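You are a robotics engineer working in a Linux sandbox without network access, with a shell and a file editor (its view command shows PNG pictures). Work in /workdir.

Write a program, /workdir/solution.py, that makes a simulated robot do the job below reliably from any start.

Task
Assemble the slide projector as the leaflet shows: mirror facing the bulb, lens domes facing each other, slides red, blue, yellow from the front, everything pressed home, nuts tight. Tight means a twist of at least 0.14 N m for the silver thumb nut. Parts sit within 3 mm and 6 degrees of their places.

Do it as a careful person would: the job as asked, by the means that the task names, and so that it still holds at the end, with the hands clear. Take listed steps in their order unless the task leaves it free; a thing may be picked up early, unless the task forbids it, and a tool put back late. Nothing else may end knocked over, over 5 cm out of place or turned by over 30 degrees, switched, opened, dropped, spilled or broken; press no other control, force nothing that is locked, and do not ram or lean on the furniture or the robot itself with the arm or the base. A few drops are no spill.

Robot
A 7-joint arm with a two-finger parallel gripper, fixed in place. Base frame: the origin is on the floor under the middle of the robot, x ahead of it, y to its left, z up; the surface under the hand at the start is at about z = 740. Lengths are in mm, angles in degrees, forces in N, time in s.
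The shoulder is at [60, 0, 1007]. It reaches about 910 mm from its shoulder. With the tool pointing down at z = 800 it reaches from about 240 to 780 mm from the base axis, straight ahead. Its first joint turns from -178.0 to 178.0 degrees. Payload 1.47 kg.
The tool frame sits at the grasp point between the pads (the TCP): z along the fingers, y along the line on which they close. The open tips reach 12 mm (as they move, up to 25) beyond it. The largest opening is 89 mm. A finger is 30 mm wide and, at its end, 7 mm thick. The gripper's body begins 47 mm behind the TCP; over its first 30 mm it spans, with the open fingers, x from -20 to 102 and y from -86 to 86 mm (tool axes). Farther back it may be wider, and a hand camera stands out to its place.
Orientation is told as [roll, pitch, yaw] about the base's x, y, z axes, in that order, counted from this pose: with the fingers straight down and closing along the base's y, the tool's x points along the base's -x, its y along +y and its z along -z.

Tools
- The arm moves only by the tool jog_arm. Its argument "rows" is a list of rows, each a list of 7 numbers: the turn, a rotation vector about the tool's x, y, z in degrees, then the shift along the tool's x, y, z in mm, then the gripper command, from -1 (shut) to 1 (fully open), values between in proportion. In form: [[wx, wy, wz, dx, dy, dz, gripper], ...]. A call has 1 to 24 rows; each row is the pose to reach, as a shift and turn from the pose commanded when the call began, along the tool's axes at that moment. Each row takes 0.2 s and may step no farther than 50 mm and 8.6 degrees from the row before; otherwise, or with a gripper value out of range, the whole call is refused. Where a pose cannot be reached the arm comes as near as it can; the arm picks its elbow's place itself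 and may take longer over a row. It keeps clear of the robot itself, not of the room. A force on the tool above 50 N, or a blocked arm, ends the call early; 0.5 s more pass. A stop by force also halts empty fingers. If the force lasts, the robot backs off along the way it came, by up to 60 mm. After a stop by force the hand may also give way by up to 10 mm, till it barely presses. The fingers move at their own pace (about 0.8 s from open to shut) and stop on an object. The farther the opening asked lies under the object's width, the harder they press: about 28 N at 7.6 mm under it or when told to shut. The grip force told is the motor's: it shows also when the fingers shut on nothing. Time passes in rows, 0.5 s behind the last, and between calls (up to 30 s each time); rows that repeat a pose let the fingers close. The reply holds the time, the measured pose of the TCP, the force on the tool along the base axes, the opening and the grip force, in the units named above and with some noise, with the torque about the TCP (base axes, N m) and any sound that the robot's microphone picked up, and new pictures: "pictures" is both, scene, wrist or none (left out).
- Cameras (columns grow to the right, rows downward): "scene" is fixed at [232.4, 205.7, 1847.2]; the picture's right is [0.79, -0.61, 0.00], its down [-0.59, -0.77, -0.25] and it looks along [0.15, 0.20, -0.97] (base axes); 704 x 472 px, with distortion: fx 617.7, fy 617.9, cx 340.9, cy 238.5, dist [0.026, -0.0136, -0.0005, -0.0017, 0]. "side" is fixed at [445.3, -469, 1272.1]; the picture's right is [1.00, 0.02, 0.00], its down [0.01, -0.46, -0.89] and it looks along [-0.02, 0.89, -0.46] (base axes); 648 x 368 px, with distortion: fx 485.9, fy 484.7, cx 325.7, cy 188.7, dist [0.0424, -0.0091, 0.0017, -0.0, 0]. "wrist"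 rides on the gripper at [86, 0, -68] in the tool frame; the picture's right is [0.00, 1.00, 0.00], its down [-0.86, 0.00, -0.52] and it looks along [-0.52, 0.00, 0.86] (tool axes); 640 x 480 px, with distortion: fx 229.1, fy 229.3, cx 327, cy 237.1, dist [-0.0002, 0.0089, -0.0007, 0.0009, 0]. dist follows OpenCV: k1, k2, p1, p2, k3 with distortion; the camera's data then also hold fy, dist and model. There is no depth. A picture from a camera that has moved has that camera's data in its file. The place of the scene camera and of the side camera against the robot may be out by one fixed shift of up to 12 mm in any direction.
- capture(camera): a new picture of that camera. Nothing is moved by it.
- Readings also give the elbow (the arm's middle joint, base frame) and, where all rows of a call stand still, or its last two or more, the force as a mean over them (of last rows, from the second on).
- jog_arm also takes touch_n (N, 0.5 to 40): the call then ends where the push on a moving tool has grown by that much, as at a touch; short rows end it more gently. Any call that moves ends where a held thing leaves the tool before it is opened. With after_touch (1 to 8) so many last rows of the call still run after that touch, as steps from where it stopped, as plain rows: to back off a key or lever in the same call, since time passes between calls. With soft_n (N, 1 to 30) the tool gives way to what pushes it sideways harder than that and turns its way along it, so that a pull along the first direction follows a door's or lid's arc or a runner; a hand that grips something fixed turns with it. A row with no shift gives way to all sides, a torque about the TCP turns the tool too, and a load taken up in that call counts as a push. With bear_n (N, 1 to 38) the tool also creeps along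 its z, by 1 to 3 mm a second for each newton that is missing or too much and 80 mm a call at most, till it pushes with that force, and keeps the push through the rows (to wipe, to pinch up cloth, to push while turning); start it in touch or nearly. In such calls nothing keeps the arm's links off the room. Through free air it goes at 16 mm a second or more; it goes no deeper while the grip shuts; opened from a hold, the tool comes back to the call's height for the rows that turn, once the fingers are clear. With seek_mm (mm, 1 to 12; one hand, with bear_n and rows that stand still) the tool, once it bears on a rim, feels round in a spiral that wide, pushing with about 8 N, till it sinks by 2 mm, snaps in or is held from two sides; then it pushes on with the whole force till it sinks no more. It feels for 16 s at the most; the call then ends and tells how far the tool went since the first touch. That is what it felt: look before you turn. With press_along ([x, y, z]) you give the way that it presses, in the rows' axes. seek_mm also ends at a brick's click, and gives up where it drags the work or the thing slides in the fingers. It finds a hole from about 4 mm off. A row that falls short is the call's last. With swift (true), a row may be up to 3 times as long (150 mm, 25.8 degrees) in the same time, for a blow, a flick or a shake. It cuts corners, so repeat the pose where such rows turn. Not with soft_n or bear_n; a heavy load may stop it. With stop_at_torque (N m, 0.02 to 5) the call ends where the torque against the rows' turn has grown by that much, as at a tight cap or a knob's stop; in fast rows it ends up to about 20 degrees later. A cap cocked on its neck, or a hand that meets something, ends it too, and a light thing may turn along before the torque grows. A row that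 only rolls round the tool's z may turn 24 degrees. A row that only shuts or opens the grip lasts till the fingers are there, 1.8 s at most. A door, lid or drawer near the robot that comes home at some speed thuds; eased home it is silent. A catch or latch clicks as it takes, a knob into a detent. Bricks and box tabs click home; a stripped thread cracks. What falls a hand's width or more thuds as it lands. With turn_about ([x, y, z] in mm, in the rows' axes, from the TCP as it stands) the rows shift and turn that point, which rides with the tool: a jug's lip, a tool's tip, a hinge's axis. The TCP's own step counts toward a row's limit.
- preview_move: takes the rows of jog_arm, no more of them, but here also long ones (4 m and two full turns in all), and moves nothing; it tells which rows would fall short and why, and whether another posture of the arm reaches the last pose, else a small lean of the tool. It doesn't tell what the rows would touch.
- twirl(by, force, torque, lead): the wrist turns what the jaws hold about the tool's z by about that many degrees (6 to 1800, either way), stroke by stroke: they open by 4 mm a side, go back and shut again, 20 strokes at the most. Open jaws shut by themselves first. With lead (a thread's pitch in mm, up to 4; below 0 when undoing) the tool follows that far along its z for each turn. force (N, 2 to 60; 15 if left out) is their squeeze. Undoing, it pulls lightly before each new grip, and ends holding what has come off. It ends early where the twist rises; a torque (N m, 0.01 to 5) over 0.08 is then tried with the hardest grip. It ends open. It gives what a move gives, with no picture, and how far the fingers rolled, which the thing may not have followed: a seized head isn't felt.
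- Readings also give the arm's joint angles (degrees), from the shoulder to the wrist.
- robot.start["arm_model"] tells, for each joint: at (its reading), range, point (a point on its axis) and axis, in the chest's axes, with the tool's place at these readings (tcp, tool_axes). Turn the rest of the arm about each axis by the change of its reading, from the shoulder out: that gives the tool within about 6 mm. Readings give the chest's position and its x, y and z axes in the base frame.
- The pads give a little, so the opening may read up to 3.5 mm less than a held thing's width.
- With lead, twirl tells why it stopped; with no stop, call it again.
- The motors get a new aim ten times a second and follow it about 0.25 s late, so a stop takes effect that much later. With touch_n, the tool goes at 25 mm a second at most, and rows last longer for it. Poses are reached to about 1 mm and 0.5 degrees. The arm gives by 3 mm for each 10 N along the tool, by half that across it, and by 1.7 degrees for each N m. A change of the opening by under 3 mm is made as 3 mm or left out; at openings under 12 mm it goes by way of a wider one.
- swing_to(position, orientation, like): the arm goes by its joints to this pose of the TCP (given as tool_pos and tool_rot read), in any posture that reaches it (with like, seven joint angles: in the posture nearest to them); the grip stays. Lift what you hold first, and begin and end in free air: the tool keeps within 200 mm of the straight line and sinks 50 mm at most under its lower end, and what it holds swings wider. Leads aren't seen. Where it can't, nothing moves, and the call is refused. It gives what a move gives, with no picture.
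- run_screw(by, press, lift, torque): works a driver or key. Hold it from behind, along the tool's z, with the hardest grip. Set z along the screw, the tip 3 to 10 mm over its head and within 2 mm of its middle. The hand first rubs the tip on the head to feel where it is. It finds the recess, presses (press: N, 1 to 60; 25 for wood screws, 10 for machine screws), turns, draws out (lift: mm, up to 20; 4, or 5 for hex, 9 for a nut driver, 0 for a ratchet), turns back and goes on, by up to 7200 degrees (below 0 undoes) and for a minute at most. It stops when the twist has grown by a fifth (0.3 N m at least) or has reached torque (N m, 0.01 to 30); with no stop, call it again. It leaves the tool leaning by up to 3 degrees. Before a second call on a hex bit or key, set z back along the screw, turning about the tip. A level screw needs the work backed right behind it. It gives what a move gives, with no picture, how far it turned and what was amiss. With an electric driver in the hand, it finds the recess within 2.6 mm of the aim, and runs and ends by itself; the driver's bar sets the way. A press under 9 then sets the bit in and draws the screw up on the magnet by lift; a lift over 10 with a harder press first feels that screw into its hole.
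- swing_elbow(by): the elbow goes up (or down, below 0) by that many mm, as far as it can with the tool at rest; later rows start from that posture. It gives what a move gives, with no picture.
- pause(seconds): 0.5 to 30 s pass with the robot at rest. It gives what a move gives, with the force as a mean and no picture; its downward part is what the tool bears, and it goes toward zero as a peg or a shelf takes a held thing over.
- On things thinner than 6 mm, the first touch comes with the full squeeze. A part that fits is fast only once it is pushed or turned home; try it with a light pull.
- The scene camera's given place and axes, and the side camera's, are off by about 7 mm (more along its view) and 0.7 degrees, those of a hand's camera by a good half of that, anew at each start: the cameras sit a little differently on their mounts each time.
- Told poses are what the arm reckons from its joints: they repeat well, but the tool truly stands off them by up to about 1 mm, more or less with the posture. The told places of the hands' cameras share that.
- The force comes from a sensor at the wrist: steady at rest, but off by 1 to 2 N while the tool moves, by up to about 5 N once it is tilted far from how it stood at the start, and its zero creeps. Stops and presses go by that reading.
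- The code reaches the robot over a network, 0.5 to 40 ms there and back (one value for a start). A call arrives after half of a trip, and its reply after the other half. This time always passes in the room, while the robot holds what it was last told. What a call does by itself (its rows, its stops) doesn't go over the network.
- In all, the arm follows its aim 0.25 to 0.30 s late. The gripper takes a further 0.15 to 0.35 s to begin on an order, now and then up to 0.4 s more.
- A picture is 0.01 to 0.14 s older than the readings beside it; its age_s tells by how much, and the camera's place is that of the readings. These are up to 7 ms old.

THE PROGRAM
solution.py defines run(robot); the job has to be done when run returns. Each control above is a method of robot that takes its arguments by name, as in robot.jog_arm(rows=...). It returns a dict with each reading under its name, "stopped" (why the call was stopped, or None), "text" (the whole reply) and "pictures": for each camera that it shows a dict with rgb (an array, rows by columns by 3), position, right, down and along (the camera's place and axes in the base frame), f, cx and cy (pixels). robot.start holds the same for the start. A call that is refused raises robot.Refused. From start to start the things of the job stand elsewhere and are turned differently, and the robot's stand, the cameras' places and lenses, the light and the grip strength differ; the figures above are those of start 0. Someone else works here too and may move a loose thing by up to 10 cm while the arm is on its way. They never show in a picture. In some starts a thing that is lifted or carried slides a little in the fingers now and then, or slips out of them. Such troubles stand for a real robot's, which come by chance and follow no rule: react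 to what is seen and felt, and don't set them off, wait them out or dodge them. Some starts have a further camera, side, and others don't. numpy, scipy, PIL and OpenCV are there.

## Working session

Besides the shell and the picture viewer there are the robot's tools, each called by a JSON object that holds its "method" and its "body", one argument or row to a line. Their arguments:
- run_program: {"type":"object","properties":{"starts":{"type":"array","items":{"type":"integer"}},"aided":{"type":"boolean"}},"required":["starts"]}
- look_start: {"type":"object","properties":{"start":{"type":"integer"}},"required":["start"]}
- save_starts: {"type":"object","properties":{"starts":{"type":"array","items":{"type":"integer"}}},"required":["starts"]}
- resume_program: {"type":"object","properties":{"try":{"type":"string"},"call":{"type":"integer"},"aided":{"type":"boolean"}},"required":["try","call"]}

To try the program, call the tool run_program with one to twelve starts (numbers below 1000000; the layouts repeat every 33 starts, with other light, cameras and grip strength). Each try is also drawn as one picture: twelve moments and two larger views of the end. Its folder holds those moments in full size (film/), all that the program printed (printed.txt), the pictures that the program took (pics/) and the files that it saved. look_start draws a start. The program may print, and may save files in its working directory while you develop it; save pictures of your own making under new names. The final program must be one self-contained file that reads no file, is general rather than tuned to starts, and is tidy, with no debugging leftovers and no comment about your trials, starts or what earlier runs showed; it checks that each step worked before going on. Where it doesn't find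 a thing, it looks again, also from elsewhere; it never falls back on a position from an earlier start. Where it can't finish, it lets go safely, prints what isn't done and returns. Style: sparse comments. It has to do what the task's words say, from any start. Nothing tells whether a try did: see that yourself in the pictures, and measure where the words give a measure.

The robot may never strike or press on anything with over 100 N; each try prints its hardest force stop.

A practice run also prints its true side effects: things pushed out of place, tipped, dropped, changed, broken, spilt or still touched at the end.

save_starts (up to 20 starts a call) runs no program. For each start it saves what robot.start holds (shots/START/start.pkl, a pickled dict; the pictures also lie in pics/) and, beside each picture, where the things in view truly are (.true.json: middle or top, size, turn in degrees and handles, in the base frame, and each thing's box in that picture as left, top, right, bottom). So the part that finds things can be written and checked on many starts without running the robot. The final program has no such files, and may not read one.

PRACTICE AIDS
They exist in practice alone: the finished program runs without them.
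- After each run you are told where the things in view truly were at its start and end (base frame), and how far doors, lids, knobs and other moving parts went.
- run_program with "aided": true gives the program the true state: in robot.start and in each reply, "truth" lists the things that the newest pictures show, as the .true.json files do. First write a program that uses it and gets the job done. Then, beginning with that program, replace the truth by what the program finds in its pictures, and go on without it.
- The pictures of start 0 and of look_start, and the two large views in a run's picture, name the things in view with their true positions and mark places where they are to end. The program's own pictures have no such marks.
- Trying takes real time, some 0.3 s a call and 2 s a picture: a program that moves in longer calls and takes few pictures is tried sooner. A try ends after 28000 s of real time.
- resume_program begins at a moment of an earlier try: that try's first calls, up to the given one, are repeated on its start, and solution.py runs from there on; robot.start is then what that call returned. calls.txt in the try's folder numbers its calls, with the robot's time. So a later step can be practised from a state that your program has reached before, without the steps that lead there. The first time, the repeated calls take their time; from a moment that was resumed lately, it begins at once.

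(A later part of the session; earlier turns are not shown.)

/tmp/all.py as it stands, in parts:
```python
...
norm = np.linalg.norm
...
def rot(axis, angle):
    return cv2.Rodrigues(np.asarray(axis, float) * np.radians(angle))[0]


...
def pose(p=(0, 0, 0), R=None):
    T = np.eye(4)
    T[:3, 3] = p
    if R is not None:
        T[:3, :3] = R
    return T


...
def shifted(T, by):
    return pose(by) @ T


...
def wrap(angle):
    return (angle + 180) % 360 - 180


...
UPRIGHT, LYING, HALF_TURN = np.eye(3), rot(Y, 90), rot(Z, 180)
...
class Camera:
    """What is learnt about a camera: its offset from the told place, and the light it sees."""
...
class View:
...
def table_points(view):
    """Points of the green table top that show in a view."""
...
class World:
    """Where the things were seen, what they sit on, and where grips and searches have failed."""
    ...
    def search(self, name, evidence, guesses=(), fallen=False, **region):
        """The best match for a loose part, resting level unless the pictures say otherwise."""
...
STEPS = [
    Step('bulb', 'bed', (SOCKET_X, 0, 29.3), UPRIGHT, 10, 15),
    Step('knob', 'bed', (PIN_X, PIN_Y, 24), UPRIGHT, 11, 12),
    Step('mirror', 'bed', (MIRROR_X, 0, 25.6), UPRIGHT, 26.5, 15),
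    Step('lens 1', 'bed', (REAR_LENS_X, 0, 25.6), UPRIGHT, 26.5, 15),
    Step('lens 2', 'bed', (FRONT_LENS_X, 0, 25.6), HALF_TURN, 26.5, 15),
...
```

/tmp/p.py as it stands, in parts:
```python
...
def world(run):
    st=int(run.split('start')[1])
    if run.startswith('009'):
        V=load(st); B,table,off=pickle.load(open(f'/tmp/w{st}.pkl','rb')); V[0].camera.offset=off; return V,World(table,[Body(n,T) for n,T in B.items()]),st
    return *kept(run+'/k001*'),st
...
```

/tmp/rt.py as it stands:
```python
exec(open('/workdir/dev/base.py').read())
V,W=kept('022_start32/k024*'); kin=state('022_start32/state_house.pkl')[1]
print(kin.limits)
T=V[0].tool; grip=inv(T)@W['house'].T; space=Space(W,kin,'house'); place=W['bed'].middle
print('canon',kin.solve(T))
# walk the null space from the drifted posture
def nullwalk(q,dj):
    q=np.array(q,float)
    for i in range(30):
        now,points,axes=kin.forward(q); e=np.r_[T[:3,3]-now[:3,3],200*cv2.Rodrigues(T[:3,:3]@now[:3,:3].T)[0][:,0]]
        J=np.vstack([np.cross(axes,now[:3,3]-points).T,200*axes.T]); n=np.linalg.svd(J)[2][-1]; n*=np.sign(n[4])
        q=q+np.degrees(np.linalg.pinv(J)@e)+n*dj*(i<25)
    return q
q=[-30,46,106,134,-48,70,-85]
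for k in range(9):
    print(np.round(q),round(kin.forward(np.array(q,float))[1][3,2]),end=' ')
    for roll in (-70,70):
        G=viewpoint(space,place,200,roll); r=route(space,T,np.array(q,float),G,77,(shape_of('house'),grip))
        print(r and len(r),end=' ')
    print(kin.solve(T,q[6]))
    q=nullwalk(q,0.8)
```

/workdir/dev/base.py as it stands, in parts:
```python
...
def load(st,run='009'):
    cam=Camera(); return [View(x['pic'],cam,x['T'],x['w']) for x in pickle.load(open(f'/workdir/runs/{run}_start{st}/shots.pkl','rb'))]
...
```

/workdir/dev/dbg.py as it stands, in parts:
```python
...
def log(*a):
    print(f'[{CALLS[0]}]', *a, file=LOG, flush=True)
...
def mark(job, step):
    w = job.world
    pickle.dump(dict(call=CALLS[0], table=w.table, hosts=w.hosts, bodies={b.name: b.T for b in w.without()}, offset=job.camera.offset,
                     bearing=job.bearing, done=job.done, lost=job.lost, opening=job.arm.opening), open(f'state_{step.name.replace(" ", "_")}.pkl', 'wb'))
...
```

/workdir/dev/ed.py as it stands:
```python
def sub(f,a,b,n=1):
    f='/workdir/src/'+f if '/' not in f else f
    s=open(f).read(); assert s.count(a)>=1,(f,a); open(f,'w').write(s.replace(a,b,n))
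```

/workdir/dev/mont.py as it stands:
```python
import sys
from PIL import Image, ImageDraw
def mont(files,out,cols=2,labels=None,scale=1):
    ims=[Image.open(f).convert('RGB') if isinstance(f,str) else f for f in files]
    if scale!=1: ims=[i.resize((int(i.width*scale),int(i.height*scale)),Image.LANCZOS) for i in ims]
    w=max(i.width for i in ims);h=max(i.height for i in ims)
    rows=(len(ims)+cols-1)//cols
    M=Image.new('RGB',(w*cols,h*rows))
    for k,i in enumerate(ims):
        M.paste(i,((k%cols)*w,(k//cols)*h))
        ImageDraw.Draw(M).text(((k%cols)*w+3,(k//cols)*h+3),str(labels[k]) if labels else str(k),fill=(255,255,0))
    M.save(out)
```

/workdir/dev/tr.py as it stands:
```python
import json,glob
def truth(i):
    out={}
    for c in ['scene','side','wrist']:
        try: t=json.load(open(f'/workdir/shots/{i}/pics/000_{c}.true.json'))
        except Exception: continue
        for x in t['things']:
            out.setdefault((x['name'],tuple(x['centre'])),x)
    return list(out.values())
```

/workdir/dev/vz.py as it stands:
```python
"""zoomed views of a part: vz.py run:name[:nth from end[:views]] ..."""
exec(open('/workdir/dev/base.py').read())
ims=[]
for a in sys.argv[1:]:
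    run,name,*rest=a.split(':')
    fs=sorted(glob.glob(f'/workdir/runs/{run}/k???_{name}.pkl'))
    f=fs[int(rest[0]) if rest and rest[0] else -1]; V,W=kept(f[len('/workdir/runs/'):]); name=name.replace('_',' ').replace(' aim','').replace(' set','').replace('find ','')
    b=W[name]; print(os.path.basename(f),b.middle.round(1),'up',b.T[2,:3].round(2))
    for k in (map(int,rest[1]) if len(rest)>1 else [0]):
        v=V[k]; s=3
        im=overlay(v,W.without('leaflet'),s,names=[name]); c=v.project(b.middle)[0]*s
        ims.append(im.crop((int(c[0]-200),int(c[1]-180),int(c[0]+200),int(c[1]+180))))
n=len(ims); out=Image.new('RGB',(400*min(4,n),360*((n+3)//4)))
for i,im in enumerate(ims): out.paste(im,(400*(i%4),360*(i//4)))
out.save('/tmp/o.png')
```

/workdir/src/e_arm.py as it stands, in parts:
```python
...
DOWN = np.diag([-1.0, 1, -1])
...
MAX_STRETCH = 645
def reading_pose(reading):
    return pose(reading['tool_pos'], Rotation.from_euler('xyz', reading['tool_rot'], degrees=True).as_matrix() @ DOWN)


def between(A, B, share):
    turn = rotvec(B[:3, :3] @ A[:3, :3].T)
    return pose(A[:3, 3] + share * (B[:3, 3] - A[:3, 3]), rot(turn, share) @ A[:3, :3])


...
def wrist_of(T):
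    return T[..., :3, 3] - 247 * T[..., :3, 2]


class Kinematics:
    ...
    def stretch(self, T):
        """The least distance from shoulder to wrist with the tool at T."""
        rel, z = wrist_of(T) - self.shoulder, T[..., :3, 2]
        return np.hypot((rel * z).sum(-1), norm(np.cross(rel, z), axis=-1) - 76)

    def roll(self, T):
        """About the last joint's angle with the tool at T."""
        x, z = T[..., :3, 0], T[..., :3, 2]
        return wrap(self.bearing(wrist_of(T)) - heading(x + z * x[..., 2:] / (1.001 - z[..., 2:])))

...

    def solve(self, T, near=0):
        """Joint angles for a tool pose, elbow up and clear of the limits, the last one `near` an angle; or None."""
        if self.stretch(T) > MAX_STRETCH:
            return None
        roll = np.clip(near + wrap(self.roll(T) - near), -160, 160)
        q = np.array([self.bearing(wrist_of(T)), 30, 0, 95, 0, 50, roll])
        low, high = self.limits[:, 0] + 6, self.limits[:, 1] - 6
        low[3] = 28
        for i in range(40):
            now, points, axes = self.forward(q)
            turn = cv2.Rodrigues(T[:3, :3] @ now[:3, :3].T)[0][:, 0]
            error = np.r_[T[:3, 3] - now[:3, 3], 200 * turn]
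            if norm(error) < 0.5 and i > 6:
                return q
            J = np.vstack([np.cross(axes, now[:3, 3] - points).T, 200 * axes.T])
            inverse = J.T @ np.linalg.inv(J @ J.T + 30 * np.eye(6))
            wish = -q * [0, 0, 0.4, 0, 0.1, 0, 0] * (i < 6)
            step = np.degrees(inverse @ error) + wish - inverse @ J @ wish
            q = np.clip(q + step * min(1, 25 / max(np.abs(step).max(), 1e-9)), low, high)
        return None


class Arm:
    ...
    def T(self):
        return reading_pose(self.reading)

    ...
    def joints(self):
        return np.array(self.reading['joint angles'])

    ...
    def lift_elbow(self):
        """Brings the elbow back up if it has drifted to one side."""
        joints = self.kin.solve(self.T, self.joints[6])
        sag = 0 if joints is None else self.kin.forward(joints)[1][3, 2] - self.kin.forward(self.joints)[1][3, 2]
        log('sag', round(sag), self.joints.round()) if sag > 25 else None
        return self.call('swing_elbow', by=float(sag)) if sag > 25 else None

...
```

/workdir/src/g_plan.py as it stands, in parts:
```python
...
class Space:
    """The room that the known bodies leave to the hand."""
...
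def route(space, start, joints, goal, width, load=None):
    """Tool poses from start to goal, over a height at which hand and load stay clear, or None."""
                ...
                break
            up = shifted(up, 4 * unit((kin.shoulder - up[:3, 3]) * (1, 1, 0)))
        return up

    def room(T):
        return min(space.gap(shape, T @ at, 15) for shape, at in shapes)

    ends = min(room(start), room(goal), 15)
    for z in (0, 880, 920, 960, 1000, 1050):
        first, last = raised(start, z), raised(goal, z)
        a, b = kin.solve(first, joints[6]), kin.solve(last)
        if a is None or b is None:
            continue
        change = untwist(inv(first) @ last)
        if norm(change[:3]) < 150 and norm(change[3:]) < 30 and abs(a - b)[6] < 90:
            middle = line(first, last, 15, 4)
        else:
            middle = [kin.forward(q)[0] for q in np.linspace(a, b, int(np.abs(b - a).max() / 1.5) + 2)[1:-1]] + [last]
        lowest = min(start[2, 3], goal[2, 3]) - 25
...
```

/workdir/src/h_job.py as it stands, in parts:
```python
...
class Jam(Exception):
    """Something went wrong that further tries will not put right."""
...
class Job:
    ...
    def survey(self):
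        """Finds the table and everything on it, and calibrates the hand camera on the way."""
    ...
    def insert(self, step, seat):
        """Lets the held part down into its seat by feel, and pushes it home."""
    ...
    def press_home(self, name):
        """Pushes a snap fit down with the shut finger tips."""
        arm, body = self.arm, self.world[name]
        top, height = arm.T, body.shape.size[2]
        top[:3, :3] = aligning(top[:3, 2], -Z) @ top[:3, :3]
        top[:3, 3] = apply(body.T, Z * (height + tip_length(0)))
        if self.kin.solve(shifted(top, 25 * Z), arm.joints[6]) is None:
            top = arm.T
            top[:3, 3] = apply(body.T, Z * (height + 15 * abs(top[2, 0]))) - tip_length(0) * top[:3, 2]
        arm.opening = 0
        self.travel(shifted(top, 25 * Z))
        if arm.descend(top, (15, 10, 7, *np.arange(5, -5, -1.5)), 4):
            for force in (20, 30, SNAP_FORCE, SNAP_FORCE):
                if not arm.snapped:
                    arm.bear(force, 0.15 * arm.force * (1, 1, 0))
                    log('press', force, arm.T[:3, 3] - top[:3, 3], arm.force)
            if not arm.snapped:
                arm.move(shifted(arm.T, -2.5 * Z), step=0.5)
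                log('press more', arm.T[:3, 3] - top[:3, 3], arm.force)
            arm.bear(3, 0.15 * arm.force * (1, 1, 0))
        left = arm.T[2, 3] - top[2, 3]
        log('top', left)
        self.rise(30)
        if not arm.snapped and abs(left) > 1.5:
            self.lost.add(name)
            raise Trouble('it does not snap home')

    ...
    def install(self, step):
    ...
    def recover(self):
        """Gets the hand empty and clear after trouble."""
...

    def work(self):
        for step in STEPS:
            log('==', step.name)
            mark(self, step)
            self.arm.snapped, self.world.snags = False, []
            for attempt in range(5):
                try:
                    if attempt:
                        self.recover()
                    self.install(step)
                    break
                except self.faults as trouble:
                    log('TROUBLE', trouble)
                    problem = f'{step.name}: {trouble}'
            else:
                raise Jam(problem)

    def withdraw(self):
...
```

```bash
cd /workdir; cat runs/023_start68/log.txt | cut -c1-150 | head -20; cat > /tmp/s.py <<'E'
exec(open('/workdir/dev/base.py').read())
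for d in sorted(glob.glob('/workdir/shots/*/start.pkl'),key=lambda f:int(f.split('/')[-2])):
    s=pickle.load(open(d,'rb')); kin=Kinematics(s); T=reading_pose(s); q=np.array(s['joint angles'])
    T[2,3]=1000; a=kin.solve(T,q[6])
    print(d.split('/')[-2],np.round(s['tool_pos']),kin.shoulder.round(),q.round(),round(kin.roll(T)),None if a is None else a.round())
E
python3 /tmp/s.py | sed -E 's/ +/ /g; s/\.//g'
```

```text
[1] STOP Traceback (most recent call last):
  File "solution.py", line 2148, in run
    job.survey()
    ~~~~~~~~~~^^
  File "solution.py", line 1685, in survey
    views = self.wide_views(turns)
  File "solution.py", line 1669, in wide_views
    self.travel(pose(self.kin.shoulder + outward @ (510, 0, 0), outward @ rot(Y, -35) @ HALF_TURN @ DOWN))
    ~~~~~~~~~~~^^^^^^^^^^^^^^^^^^^^^^^^^^^^^^^^^^^^^^^^^^^^^^^^^^^^^^^^^^^^^^^^^^^^^^^^^^^^^^^^^^^^^^^^^^^
  File "solution.py", line 1639, in travel
    raise Trouble('no clear way for the hand')
<run_path>.Trouble: no clear way for the hand

0 [342 289 992] [ 60 0 1007] [ 46 -14 0 127 0 67 -134] -134 [ 46 -14 -0 126 0 68 -134]
1 [ 458 60 1003] [ 60 -0 1007] [ 91 -44 -64 123 -39 83 -138] -171 None
2 [ 115 410 1026] [ 60 0 1007] [ 82 -12 0 120 0 72 -98] -97 [ 82 -12 -0 124 -0 68 -97]
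3 [ 468 255 1004] [ 60 0 1007] [ 23 1 9 110 -0 70 -148] -148 [ 32 1 -0 110 -0 69 -148]
4 [ 428 -1 1055] [ 60 -0 1007] [ 77 -47 -53 121 -36 92 -146] 180 None
5 [ 441 140 1006] [ 60 -0 1007] [ 95 -34 -61 123 -30 77 -134] -160 [ 20 -13 0 125 0 68 -160]
6 [ 421 329 1073] [ 60 0 1007] [ 40 2 2 98 -0 81 -138] -138 [ 42 2 -0 109 -0 69 -138]
7 [ 196 304 1037] [ 60 -0 1007] [ 66 -28 0 132 0 76 -114] -114 [ 66 -28 0 138 0 70 -114]
8 [ 460 48 1042] [ 60 -0 1007] [ 90 -43 -60 117 -36 88 -141] -173 None
9 [ -5 421 1051] [ 60 0 1007] [ 99 -10 0 114 0 76 -81] -81 [ 99 -9 -0 122 -0 68 -81]
10 [ 261 371 1074] [ 60 0 1007] [ 61 -11 1 111 0 80 -118] -118 [ 62 -10 0 122 0 68 -118]
11 [ 54 363 1060] [ 60 0 1007] [ 90 -22 1 124 0 79 -89] -89 [ 91 -22 0 133 -0 69 -89]
12 [446 246 987] [ 60 -0 1007] [ 32 -3 0 117 0 66 -148] -148 [ 32 -3 -0 115 -0 68 -148]
13 [ 416 204 1050] [ 60 -0 1007] [ 65 -16 -31 117 -8 77 -143] -150 [ 30 -13 -0 125 0 68 -150]
14 [ 158 395 1069] [ 60 0 1007] [ 75 -14 1 115 0 79 -104] -104 [ 76 -13 -0 125 -0 68 -104]
15 [ 388 50 1079] [ 60 -0 1007] [ 77 -48 -44 123 -31 94 -138] -171 [ 14 -28 -5 138 -2 70 -169]
16 [ 366 139 1086] [ 60 0 1007] [ 68 -34 -31 123 -17 87 -138] -156 [ 24 -27 -0 137 -0 70 -156]
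17 [ 435 309 1008] [ 60 0 1007] [ 35 2 4 108 -0 70 -140] -141 [ 39 2 -0 109 -0 69 -141]
18 [ 482 -21 1045] [ 60 0 1007] [ 84 -41 -64 113 -36 88 -152] 177 None
19 [236 412 996] [ 60 0 1007] [ 66 -5 1 118 0 67 -113] -113 [ 67 -5 0 117 -0 68 -113]
20 [ 459 57 1039] [ 60 -0 1007] [ 91 -43 -61 118 -36 87 -140] -172 None
21 [ -2 433 1088] [ 60 -0 1007] [ 97 -8 2 106 0 82 -82] -82 [ 98 -7 -0 119 -0 68 -82]
22 [ 489 24 1000] [ 60 -0 1007] [ 88 -36 -69 119 -34 78 -149] -177 None
23 [ 134 336 1085] [ 60 -0 1007] [ 78 -26 -0 122 -0 84 -102] -102 [ 78 -26 -0 136 -0 70 -102]
24 [ 37 420 1055] [ 60 -0 1007] [ 91 -11 2 115 0 77 -87] -87 [ 93 -10 -0 123 -0 68 -87]
25 [ 354 119 1097] [ 60 -0 1007] [ 67 -38 -30 123 -18 91 -138] -158 [ 22 -31 -0 140 -0 71 -158]
26 [ 127 397 1032] [ 60 -0 1007] [ 79 -15 1 122 0 73 -100] -100 [ 80 -14 0 126 0 68 -100]
27 [ 459 222 1077] [ 60 -0 1007] [ 29 -4 0 104 0 81 -151] -151 [ 29 -4 0 115 -0 68 -151]
28 [ 459 -62 1050] [ 60 0 1007] [-95 -47 60 116 39 92 136] 171 None
29 [111 359 998] [ 60 0 1007] [ 82 -22 0 133 0 68 -98] -98 [ 82 -22 0 133 0 69 -98]
30 [ 338 132 1008] [ 60 0 1007] [ 57 -37 -25 140 -15 76 -140] -155 [ 25 -33 0 142 0 72 -155]
31 [ 385 57 1089] [ 60 0 1007] [ 82 -50 -44 121 -32 98 -135] -170 [ 12 -29 -2 138 -1 70 -169]
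32 [211 389 997] [ 60 0 1007] [ 68 -11 0 124 0 67 -111] -111 [ 69 -11 -0 123 -0 68 -111]
33 [ 268 351 1080] [ 60 -0 1007] [ 59 -14 0 113 0 81 -121] -121 [ 59 -13 -0 125 0 68 -121]
34 [ 149 479 1064] [ 60 -0 1007] [ 78 2 1 99 -0 79 -100] -101 [ 79 2 -0 109 -0 69 -101]
35 [ 333 306 1012] [ 60 0 1007] [ 47 -13 1 123 0 70 -132] -132 [ 48 -13 -0 125 -0 68 -132]
36 [ 29 438 996] [ 60 0 1007] [ 93 -7 1 120 0 67 -86] -86 [ 94 -7 0 119 -0 68 -86]
37 [ 459 57 1007] [ 60 0 1007] [ 91 -44 -63 122 -39 84 -138] -172 None
38 [171 369 999] [ 60 0 1007] [ 74 -17 -1 129 -0 68 -106] -107 [ 73 -17 -0 129 -0 68 -107]
39 [ 112 374 1001] [ 60 0 1007] [ 82 -19 0 131 0 68 -98] -98 [ 82 -19 0 131 0 68 -98]
68 [ 425 43 1052] [ 60 0 1007] [ 82 -45 -52 122 -34 90 -141] -173 None
73 [ 460 -55 1062] [ 60 0 1007] [-95 -46 60 114 38 93 138] 172 None
```

```bash
cd /workdir && python3 - <<'E'
import sys; sys.path.insert(0,'dev')
from ed import sub
sub('e_arm.py','''    def solve(self, T, near=0):
        """Joint angles for a tool pose, elbow up and clear of the limits, the last one `near` an angle; or None."""
        if self.stretch(T) > MAX_STRETCH:
            return None
        roll = np.clip(near + wrap(self.roll(T) - near), -160, 160)
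        q = np.array([self.bearing(wrist_of(T)), 30, 0, 95, 0, 50, roll])
''','''    def posture(self, T, near=0):
        """Rough joint angles for a tool pose with the elbow up, the last one within half a turn of `near`."""
        roll = np.clip(near + wrap(self.roll(T) - near), -160, 160)
        return np.array([self.bearing(wrist_of(T)), 30, 0, 95, 0, 50, roll])

    def solve(self, T, seed=None):
        """Joint angles for a tool pose, elbow up and clear of the limits, or None."""
        if self.stretch(T) > MAX_STRETCH:
            return None
        q = self.posture(T) if seed is None else seed
''')
sub('g_plan.py',"""    for z in (0, 880, 920, 960, 1000, 1050):
""","""    for seed, z in itertools.product((joints, kin.posture(start, joints[6])), (0, 880, 920, 960, 1000, 1050)):
""")
sub('g_plan.py',"kin.solve(first, joints[6])","kin.solve(first, seed)")
sub('h_job.py',"self.kin.solve(shifted(top, 25 * Z), arm.joints[6])","self.kin.solve(shifted(top, 25 * Z), arm.joints)")
sub('e_arm.py',"joints = self.kin.solve(self.T, self.joints[6])\n","joints = self.kin.solve(self.T)\n")
sub('h_job.py','''    def work(self):
        for step in STEPS:
            log('==', step.name)
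            mark(self, step)
            self.arm.snapped, self.world.snags = False, []
            for attempt in range(5):
                try:
                    if attempt:
                        self.recover()
                    self.install(step)
                    break
                except self.faults as trouble:
                    log('TROUBLE', trouble)
                    problem = f'{step.name}: {trouble}'
            else:
                raise Jam(problem)
''','''    def attempt(self, subject, action, *arguments):
        """Tries an action several times, recovering in between."""
        for again in range(5):
            try:
                if again:
                    self.recover()
                return action(*arguments)
            except self.faults as trouble:
                log('TROUBLE', trouble)
                problem = f'{subject}: {trouble}'
        raise Jam(problem)

    def work(self):
        self.attempt('first look', self.survey)
        for step in STEPS:
            log('==', step.name)
            mark(self, step)
            self.arm.snapped, self.world.snags = False, []
            self.attempt(step.name, self.install, step)
''')
sub('h_job.py',"        job.survey()\n","")
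E
sed -i 's/print(kin.solve(T,q\[6\]))/print()/' /tmp/rt.py; python3 /tmp/rt.py | tail -3
cat > /tmp/s.py <<'E'
exec(open('/workdir/dev/base.py').read())
out=[]
for d in sorted(glob.glob('/workdir/shots/*/start.pkl'),key=lambda f:int(f.split('/')[-2])):
    s=pickle.load(open(d,'rb')); kin=Kinematics(s); T=reading_pose(s); q=np.array(s['joint angles'])
    points = table_points(View(s['pictures']['scene'], Camera()))
    bearing = kin.bearing(np.median(points[norm(points[:, :2], axis=1) < 900], 0))
    T[2,3]=1000; o=rot(Z,bearing-32)
    r=route(Space(World(None),kin),T,q,pose(kin.shoulder + o @ (510, 0, 0), o @ rot(Y, -35) @ HALF_TURN @ DOWN),89)
    out.append(f"{d.split('/')[-2]}:{round(bearing)}/{r and len(r)}")
print(*out)
E
python3 /tmp/s.py
for s in 66 67 69 72 75 77 79 82; do echo "--- $s"; dev/lg.sh 023_start$s "TROUBLE|STOP|aside|find|sag|shove|>> (stop|the)" 150; done; grep -h facing runs/023*/log.txt | sed -E 's/\[array.*//; s/^[^ ]+ facing //; s/([0-9]\.[0-9])[0-9]+/\1/g' | tr '\n' ';'
```

```text
[ -96.   10.  162.  138.   -4.   52. -119.] 1304 29 11 
[-110.   10.  176.  138.   -1.   51. -121.] 1305 29 11 
[-124.   10.  190.  138.    2.   51. -123.] 1304 29 11 
0:46/25 1:50/28 2:48/24 3:44/27 4:59/24 5:39/28 6:47/25 7:40/28 8:53/24 9:40/33 10:43/29 11:54/27 12:48/27 13:64/22 14:50/26 15:41/28 16:49/27 17:61/26 18:46/25 19:71/21 20:45/28 21:55/30 22:51/24 23:44/25 24:43/31 25:36/27 26:54/25 27:62/23 28:55/34 29:39/25 30:23/27 31:39/27 32:28/27 33:48/29 34:49/25 35:39/27 36:56/30 37:47/28 38:37/26 39:47/24 68:43/28 73:47/31
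--- 66
[124] >> stopped in row 4: the held thing left the tool; the commanded pose is now the measured one []
[124] TROUBLE stopped in row 4: the held thing left the tool; the commanded pose is now the measured one
[131] find lens 2 [1.5 0.46] [171.74 598.89 778.58] [-0.01 -0.01 1. ]
[137] find close lens 2 [1.88 0.5 ] [171.65 598.88 778.6 ] [-0. -0.01 1. ]
[188] aside house [265.12 684.76 749. ] None
[321] >> stopped in row 6: it sank and bears again, or is held from two sides; the commanded pose is now the measured one ['the tool went since the fi
--- 67
[241] >> stopped in row 6: it sank and bears again, or is held from two sides; the commanded pose is now the measured one ['the tool went since the fi
--- 69
[281] >> stopped in row 6: it sank and bears again, or is held from two sides; the commanded pose is now the measured one ['the tool went since the fi
--- 72
[238] >> stopped in row 4: the held thing left the tool; the commanded pose is now the measured one []
[238] TROUBLE stopped in row 4: the held thing left the tool; the commanded pose is now the measured one
[244] find barrel [1.74 0.53] [646.5 153.8 774.14] [-1. 0.01 0.05]
[250] find close barrel [1.77 0.44] [646.71 153.07 774.16] [-1. -0. 0.]
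[447] TROUBLE it does not go into its place
[449] aside blue slide [493.98 49.49 749.16] rack
[470] find blue slide [0.21 0.53] [494.05 48.7 774.2 ] [ 0.03 -0.01 1. ]
[476] find close blue slide [1.13 0.56] [493.72 48.68 774.67] [-0.01 -0.03 -1. ]
--- 75
[146] >> stopped in row 4: the held thing left the tool; the commanded pose is now the measured one []
[146] TROUBLE stopped in row 4: the held thing left the tool; the commanded pose is now the measured one
[152] find filter [1.62 0.48] [ 79.94 543.98 778.82] [0.01 0. 1. ]
[158] find close filter [1.89 0.46] [ 79.85 543.97 778.8 ] [ 0. -0. 1.]
[186] find house [1.87 0.68] [ 27.94 846. 780.83] [-0. -0.99 -0.12]
[192] find close house [2.07 0.68] [ 28.02 845.87 780.92] [-0. -0.99 -0.12]
[199] shove [-15. 25.98 0. ] [-9.29 16.12 0.09] [-0.3 -0.7 -1.1]
[205] find house [1.76 0.67] [ 23.17 857.53 786.87] [-0. 0. 1.]
[211] find close house [1.81 0.68] [ 23.19 857.48 786.87] [-0. 0. 1.]
[219] aside house [130.34 639.98 749. ] None
--- 77
[219] TROUBLE it does not snap home
[224] find cowl [0.74 0.63] [373.03 630.11 856.52] [-0. 0.01 1. ]
[230] find close cowl [0.72 0.66] [373.03 630.17 856.72] [-0.01 0.01 1. ]
--- 79
[29] aside bulb [324.35 195.32 751.7 ] None
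[42] find bulb [2.26 0.48] [307.68 216.63 751.73] [-1. -0. 0.]
[48] find close bulb [2.42 0.47] [307.91 216.54 751.81] [-1. 0. 0.]
[78] sag 39 [ 19. 38. 58. 112. -42. 53. 3.]
[196] sag 64 [ -20. 47. 72. 100. -17. 73. -101.]
[214] find cowl [2.19 0.79] [ 90.28 607.69 759. ] [-0. 0. 1.]
[220] find close cowl [2.15 0.8 ] [ 90.21 607.78 758.89] [-0.02 0.01 1. ]
--- 82
[76] sag 26 [ 62. 39. 48. 95. -32. 61. -8.]
mirror 4.2 1.1 ;lens 1 2.4 -2.0 ;lens 2 2.5 -2.0 ;lens 2 2.5 -2.0 ;mirror 4.4 1.1 ;lens 1 2.3 -2.0 ;lens 2 2.3 -2.0 ;mirror 3.5 1.1 ;lens 1 1.5 -2.0 ;lens 2 2.3 -2.0 ;mirror 2.5 0.4 ;lens 1 2.4 -2.0 ;lens 2 2.6 -2.0 ;mirror 4.7 1.6 ;lens 1 0.7 -2.0 ;lens 2 2.0 -2.0 ;mirror 4.6 1.4 ;lens 1 2.5 -0.2 ;lens 2 2.5 -2.0 ;mirror 4.9 1.5 ;lens 1 2.5 -2.0 ;lens 2 2.7 -2.0 ;mirror 4.0 1.4 ;lens 1 1.0 -2.0 ;lens 2 1.8 -2.0 ;
```

```bash
cd /workdir && sed -n '/== cowl/,/== barrel/p' runs/023_start77/log.txt | grep -v travel | sed -E 's/ +/ /g' | cut -c1-150; echo; sed -n '/== blue/,/== yellow/p' runs/023_start72/log.txt | grep -v travel | sed -E 's/ +/ /g' | cut -c1-110 | uniq | head -70
```

```text
[189] == cowl
[189] take cowl 8.3 41 61 [30, 30]
[191] spot cowl [-0.25 -0.52 -0.03 -0.24 0.04 0.01] [2.04 0.69]
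[195] down [-0.06 0.08 -0.12 -0.18 -0.16 0.07] [-0.2 0.2 0.1]
[196] grip 41 40.7 24.2 [-0.1 0.1 0. ] [-0.19 0.12 -0.08 0.22 0.24 0.25]
[199] in hand [ 0.56 -0.03 0.21 0.06 -0.58 0.03] 0.63
[199] aim [ 0.47 0.37 -0.09] 0.8 117
[203] depth [-0.12 0.06 -0.16] [-0.4 0. 0.5]
[203] depth [-0.12 0.06 -0.16] [-0.4 0. 0.5]
[203] depth [-0.12 0.06 -0.16] [-0.4 0. 0.5]
[203] depth [-0.12 0.06 -0.16] [-0.4 0. 0.5]
[203] depth [-0.12 0.06 -0.16] [-0.4 0. 0.5]
[203] depth [-0.12 0.06 -0.16] [-0.4 0. 0.5]
[203] depth [-0.12 0.06 -0.16] [-0.4 0. 0.5]
[204] pressed [-0.02 0.16 -0.46] [-3.4 -6.4 12.5]
[213] press 20 [-1.12 1.1 -0.28] [-4.8 -6.7 19.9]
[214] press 30 [-1.22 1. -0.38] [ -5.9 -11.2 30.3]
[215] press 38 [-1.32 0.8 -0.48] [ -6.5 -13.2 38.6]
[216] press 38 [-1.52 0.6 -0.68] [-3.6 -7.5 37.7]
[217] press more [-1.62 0.6 -0.78] [-4.4 -9.4 41.2]
[218] top -3.0769461612596842
[219] TROUBLE it does not snap home
[224] remeasure bed [ 0.28 -0.49 0.01] 0.37
[224] find cowl [0.74 0.63] [373.03 630.11 856.52] [-0. 0.01 1. ]
[230] find close cowl [0.72 0.66] [373.03 630.17 856.72] [-0.01 0.01 1. ]
[230] spot cowl [ 0.01 0.09 0.04 0.12 -0.02 -0.06] [0.65 0.67]
[236] press 20 [1.1 0.26 0.74] [-3.7 -8.5 20.1]
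[237] press 30 [0.8 0.26 0.54] [ -5.1 -11.7 30.6]
[238] press 38 [0.4 0.06 0.44] [ -4.7 -12.5 38.6]
[239] press 38 [ 0.3 -0.24 0.44] [-3.3 -7.9 37.4]
[240] press more [ 0.2 -0.24 0.34] [-4. -9.5 40.9]
[241] top 1.4401132990357155
[243] verify [-1.27 -1.08 -0.12] [-0.79 0.02 -0. ] 0.6
[243] == barrel

[375] == blue slide
[375] take blue slide 2.4 3 23 [0, 0]
[377] spot blue slide [2.99 2.88 0.01 0.07 0.08 0.27] [0.15 0.52]
[377] take blue slide 2.4 3 23 [0, 0]
[379] spot blue slide [ 0.16 -0.29 0.01 -0.14 -0.14 0.55] [0.14 0.61]
[383] down [-0.49 -0.21 -0.21 -0.11 -0.08 -0.07] [ 0.1 -0.1 0.9]
[384] grip 3 2.7 25.1 [-0.3 0.4 0.9] [-0.49 -0.35 -0.12 -0.11 -0.08 0.03]
[387] in hand [ 2.58 0.02 0.21 -0.11 -8.43 0.03] 0.78
[387] aim [0.12 0.08 0.02] 0.48 158
[391] depth [ 0.6 -0.12 22.97] [-0.3 -0.3 1. ]
[392] depth [ 1.1 0.58 22.97] [-0.8 -0.5 5.3]
[395] in hand [-0.09 0.02 0.02 -0.03 0.16 0.04] 0.79
[395] aim [ 0.66 -0. 0.02] 0.47 124
[399] depth [-0.54 0.09 16.62] [ 0.5 -0.1 1.4]
[400] depth [-0.34 0.29 16.62] [-0.3 -0.8 4.5]
[406] remeasure bed [ 0.23 0.72 -0.01] 0.32
[406] remeasure carrier [-0.21 -0.5 0.38] 0.5
[409] in hand [ 0.01 -0.11 0.01 0.1 0.33 -0.19] 0.77
[409] aim [-0.12 -0.35 -0.01] 0.46 120
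[413] depth [ 0.46 -0.13 22.65] [ 0.2 -0.2 1.2]
[414] depth [ 0.36 0.17 22.45] [ 0.1 -0.7 3.9]
[417] in hand [-0.04 0.06 -0.01 -0.07 -0.05 0.11] 0.78
[417] aim [0.11 0.07 0.02] 0.47 122
[421] depth [ 0.4 0.43 29.22] [ 0.4 -0.6 1.5]
[422] depth [ 0.6 0.73 29.12] [-0.6 -1.1 6.3]
[425] in hand [-0.21 0.07 -0.06 -0.12 -0.5 0.11] 0.77
[425] aim [-0.22 0.15 0.01] 0.47 123
[429] depth [ 0.19 0.5 22.44] [ 0.4 -0.2 1.3]
[430] depth [ 0.39 0.8 22.24] [-0.5 -0.7 4.4]
[433] in hand [ 0.02 -0.03 0.03 0.07 0.48 -0.04] 0.78
[433] aim [ 0.11 -0.06 0.01] 0.46 114
[437] depth [ 0.11 0.26 22.71] [-0.1 -0.1 1.1]
[438] depth [ 0.41 0.76 22.61] [-0.9 -0.9 4.3]
[441] in hand [-0.03 -0.08 0. 0.04 0.1 -0.15] 0.78
[441] aim [-0.08 0.08 0.01] 0.5 126
[445] depth [-0.22 -0.19 15.8 ] [ 0.2 -0.3 1.1]
[446] depth [ 0.28 0.51 15.9 ] [-1. -1.2 4.9]
[447] TROUBLE it does not go into its place
[449] aside blue slide [493.98 49.49 749.16] rack
[451] in hand [-0.04 -0.08 0.01 0.04 0.21 -0.15] 0.8
[451] aim [-0.11 -0.58 -0.28] 0.43 283
[454] depth [ 0.33 0.35 19.15] [-0.1 -0.2 1. ]
[455] depth [ 0.43 0.25 19.15] [-2. -0.4 4.6]
[458] in hand [ 0.04 0.14 0.03 -0.15 0.62 0.25] 0.79
[458] aim [-0.26 0.14 -0.05] 0.44 285
[462] depth [0.63 0.44 8.17] [-0.1 0.3 0.7]
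[463] pressed [0.73 0.44 8.07] [-0.7 0.2 2.9]
[470] remeasure slides board [-0.05 -0.02 0.09] 0.48
[470] find blue slide [0.21 0.53] [494.05 48.7 774.2 ] [ 0.03 -0.01 1. ]
[476] find close blue slide [1.13 0.56] [493.72 48.68 774.67] [-0.01 -0.03 -1. ]
[476] spot blue slide [ 0. 0.09 -0.02 0.27 0.04 -0.08] [0.5 0.56]
[476] take blue slide 2.4 3 23 [1, 0]
[478] spot blue slide [ 0.59 0.62 0.01 -0. 0.01 -0. ] [0.77 0.61]
[482] down [ 0.14 0.3 0.44 -0.29 0.14 -0.31] [0.4 0.3 0.6]
[483] grip 3 2.7 24.7 [0.2 0.1 0.2] [-0.14 -0.13 0.24 0.03 0.04 0.19]
[486] in hand [-0.13 0.05 -0.07 -0.19 -0.67 0.09] 0.77
[486] aim [-0.95 -0.73 0.02] 0.4 160
[490] depth [ 0.89 -0.16 24.93] [0.2 0. 1.1]
[491] depth [ 1.19 0.24 24.83] [ 0.5 -0.8 6.1]
[494] in hand [ 0.16 -0.14 -0.01 0.14 0.28 -0.25] 0.75
[494] aim [0.61 0.74 0.02] 0.42 154
[498] depth [0.29 0.49 0.42] [ 0.6 -0.4 0.8]
[499] pressed [0.69 1.09 0.32] [-2.2 -2.7 10.2]
[503] verify [0.41 0.3 0.12] [-0.15 0.35 0.16] 0.76
[503] == yellow slide
```

```bash
cd /workdir && python3 dev/vz.py 023_start75:find_house:0:01 023_start75:find_house:1:01 023_start72:blue_slide_aim:0 023_start72:blue_slide_aim:3 023_start72:blue_slide_aim:-1 023_start77:cowl_set
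```

```text
k028_find_house.pkl [ 27.9 846.  780.8] up [-0.   -0.99 -0.12]
k030_find_house.pkl [ 23.2 857.5 786.9] up [-0.  0.  1.]
k056_blue_slide_aim.pkl [426.8 291.8 838.8] up [ 0.   -0.14  0.99]
k059_blue_slide_aim.pkl [429.1 290.8 840.1] up [-0.01 -0.    1.  ]
k069_blue_slide_aim.pkl [429.5 289.8 840.6] up [-0.    0.01  1.  ]
k031_cowl_set.pkl [373.  630.3 856.8] up [-0.01  0.01  1.  ]
```

View /tmp/o.png

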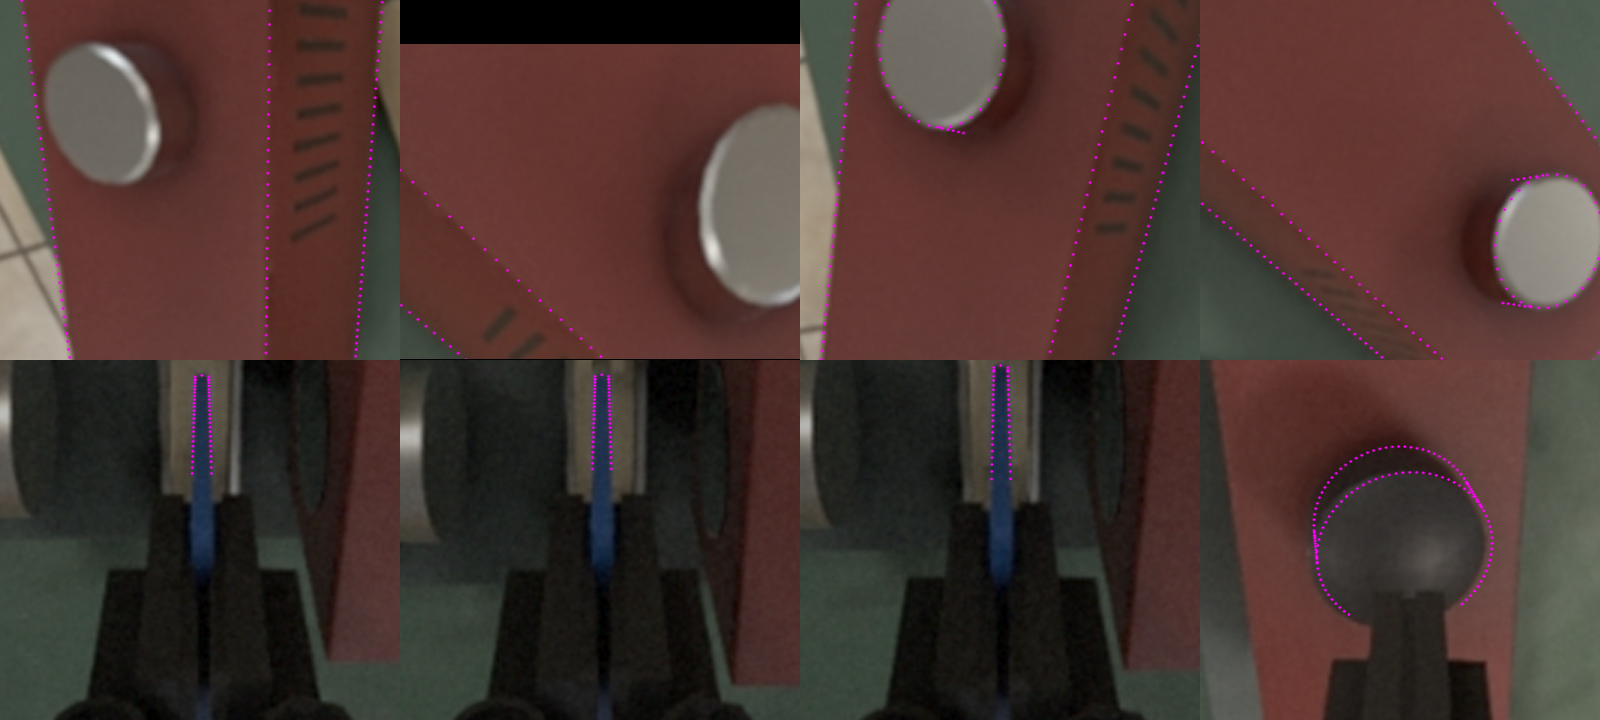

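```bash
cd /workdir && python3 - <<'E'
import glob,re
for part,nxt in (('cowl','barrel'),('knob','mirror')):
  for f in sorted(glob.glob('runs/0[12]*/log.txt')):
    if int(f[5:8])<19: continue
    s=open(f).read(200000)
    m=re.search(f'== {part}(.*?)== {nxt}',s,re.S)
    if not m: continue
    out=[]
    for l in m.group(1).split('\n'):
        if f'take {part}' in l: out.append(re.findall(r'\[[^\]]*\]',l)[-1])
        if re.search(r'\] press',l):
            v=[list(map(float,x.split())) for x in re.findall(r'\[([^\]]*)\]',l)[1:]]
            out.append(f'{v[0][2]:.1f}@{v[1][2]:.0f}/{(v[1][0]**2+v[1][1]**2)**.5:.0f}')
        if 'snap' in l and 'heard' in l: out.append('SNAP')
    print(part[0],f[5:-8].replace('_start',':'),*out)
E
```

```text
c 019:37 [1, 0] [1, 0] -0.2@11/6 0.7@20/9 SNAP -0.2@29/11
c 019:38 [0, 0] [1, 0] -0.3@11/4 SNAP -0.1@19/9
c 019:41 [15, 15] [14, 15] 0.5@12/3 SNAP -0.8@20/8
c 019:46 [0, 0] [1, 0] 0.2@11/6 1.1@20/9 SNAP 0.2@30/13
c 020:12 [15, 15] -0.6@12/5 SNAP 1.3@21/8
c 020:14 [1, 0] -0.1@12/7 SNAP 0.3@20/9
c 020:15 [0, 0] 0.1@12/5 0.8@20/9 SNAP -0.1@30/11
c 020:17 [2, 15] 0.2@11/5 SNAP 0.3@20/11
c 020:4 [0, 0] 0.1@12/4 1.3@20/8 SNAP 0.2@31/12
c 020:5 [1, 0] SNAP -1.8@12/4
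c 020:8 [14, 15] 0.1@12/6 0.1@20/12 -0.0@31/14 SNAP -1.1@38/15
c 021:18 [0, 0] -0.3@13/5 1.3@20/8 SNAP 0.3@29/12
c 021:22 [0, 0] 0.1@11/4 SNAP 0.7@20/8
c 021:23 [11, 15] -0.4@11/4 SNAP 0.3@20/8
c 021:25 [12, 15] SNAP -1.7@10/4
c 021:27 [0, 0] -0.7@12/5 0.9@20/7 SNAP -0.2@31/12
c 021:28 [1, 0] -0.6@12/4 1.2@20/6 SNAP 0.1@32/12
c 021:29 [15, 30] 0.2@12/6 SNAP -0.6@19/9
c 021:43 [15, 15] 0.4@11/4 2.0@20/9 SNAP 1.3@30/12
c 022:31 [0, 0] 0.4@12/4 SNAP 0.2@19/8
c 022:32 [1, 0] 0.0@12/4 SNAP 0.1@19/8
c 022:61 [0, 0] 0.0@12/3 SNAP 0.1@20/7
c 022:62 [13, 15] -0.2@13/8 1.2@19/8 SNAP 0.3@31/14
c 023:66 [11, 15] 0.6@12/5 0.8@21/8 SNAP -0.2@29/11
c 023:67 [18, 0] -0.4@11/4 SNAP -0.3@20/8
c 023:69 [13, 15] -0.3@11/4 SNAP 0.4@21/8
c 023:72 [0, 0] 0.3@10/3 SNAP 0.1@20/7
c 023:75 [15, 15] -0.5@12/6 SNAP 0.3@20/8
c 023:77 [30, 30] -0.5@12/7 -0.3@20/8 -0.4@30/13 -0.5@39/15 -0.7@38/8 -0.8@41/10 0.7@20/9 0.5@31/13 0.4@39/13 0.4@37/9 0.3@41/10
c 023:79 [1, 0] [1, 0] 0.1@12/5 1.3@20/8 SNAP 0.1@31/12
c 023:82 [0, 0] -0.2@12/4 1.1@21/7 SNAP 0.0@31/12
k 019:37 [15, 15] [6, 0] -1.2@12/7 SNAP -0.8@20/7
k 019:38 [22, 30] [6, 0] -1.6@12/8 0.3@20/11 0.1@30/12 SNAP -0.8@38/14
k 019:41 [0, 0] [24, 15] SNAP -0.4@12/5
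k 019:46 [0, 0] [14, 15] 2.5@12/5 0.9@20/9 0.7@30/13 SNAP -0.2@38/13
k 020:10 [15, 15] -0.0@12/5 0.9@21/9 0.7@30/13 SNAP -0.3@38/13
k 020:12 [0, 0] 1.0@11/3 0.8@20/8 SNAP 0.0@32/12
k 020:14 [0, 0] 1.1@12/5 1.0@20/9 0.8@30/14 SNAP 0.0@38/14
k 020:15 [13, 15] -1.1@12/8 1.1@20/8 SNAP 0.3@30/13
k 020:17 [0, 0] 0.5@12/4 0.7@21/8 0.6@30/10 SNAP -0.5@38/12
k 020:4 [15, 15] 0.3@12/5 SNAP 0.2@20/9
k 020:5 [20, 30] 1.4@12/7 1.0@20/12 SNAP -0.0@29/13
k 020:8 [0, 0] 1.7@11/6 0.6@20/8 0.4@30/11 SNAP -0.5@39/15
k 021:18 [0, 0] 1.3@11/4 1.3@21/10 1.2@30/13 SNAP 0.2@38/15
k 021:22 [12, 15] -0.5@12/7 SNAP 0.1@20/11
k 021:23 [0, 0] 0.6@12/2 0.9@21/7 SNAP -0.5@30/9
k 021:25 [21, 15] 0.4@12/6 1.2@21/11 SNAP 0.3@30/14
k 021:27 [20, 15] -0.7@12/5 1.1@20/7 0.9@30/9 SNAP -0.1@38/12
k 021:28 [0, 0] 0.1@13/4 1.1@20/9 SNAP 0.2@31/14
k 021:29 [15, 15] 1.2@12/6 0.5@20/8 SNAP -0.6@31/14
k 021:43 [15, 15] -0.2@11/6 2.0@21/12 SNAP 0.9@31/15
k 022:31 [21, 30] 1.1@13/3 1.2@19/6 SNAP 0.2@30/10
k 022:32 [0, 0] 1.0@12/3 SNAP -0.5@19/8
k 022:61 [0, 0] 1.2@12/5 1.3@20/9 SNAP 0.4@30/13
k 022:62 [15, 15] 0.1@12/6 1.3@20/9 1.2@30/12 SNAP 0.4@39/16
k 023:66 [0, 0] 0.7@12/5 1.1@19/9 1.0@30/13 SNAP -0.3@40/17
k 023:67 [12, 15] 0.2@12/6 0.2@21/10 0.1@31/15 SNAP -1.0@38/15
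k 023:69 [0, 0] 1.2@12/3 SNAP -0.2@20/8
k 023:72 [15, 15] 1.0@11/6 1.4@19/10 SNAP 0.3@30/14
k 023:75 [15, 15] 0.1@12/7 0.9@21/14 0.8@30/15 SNAP -0.3@38/17
k 023:77 [0, 0] 1.0@12/6 1.7@20/10 SNAP 0.6@29/14
k 023:79 [0, 0] 0.7@12/6 1.2@20/9 SNAP 0.4@29/11
k 023:82 [0, 0] 0.6@12/4 1.6@19/7 1.4@30/11 SNAP 0.4@38/12
```

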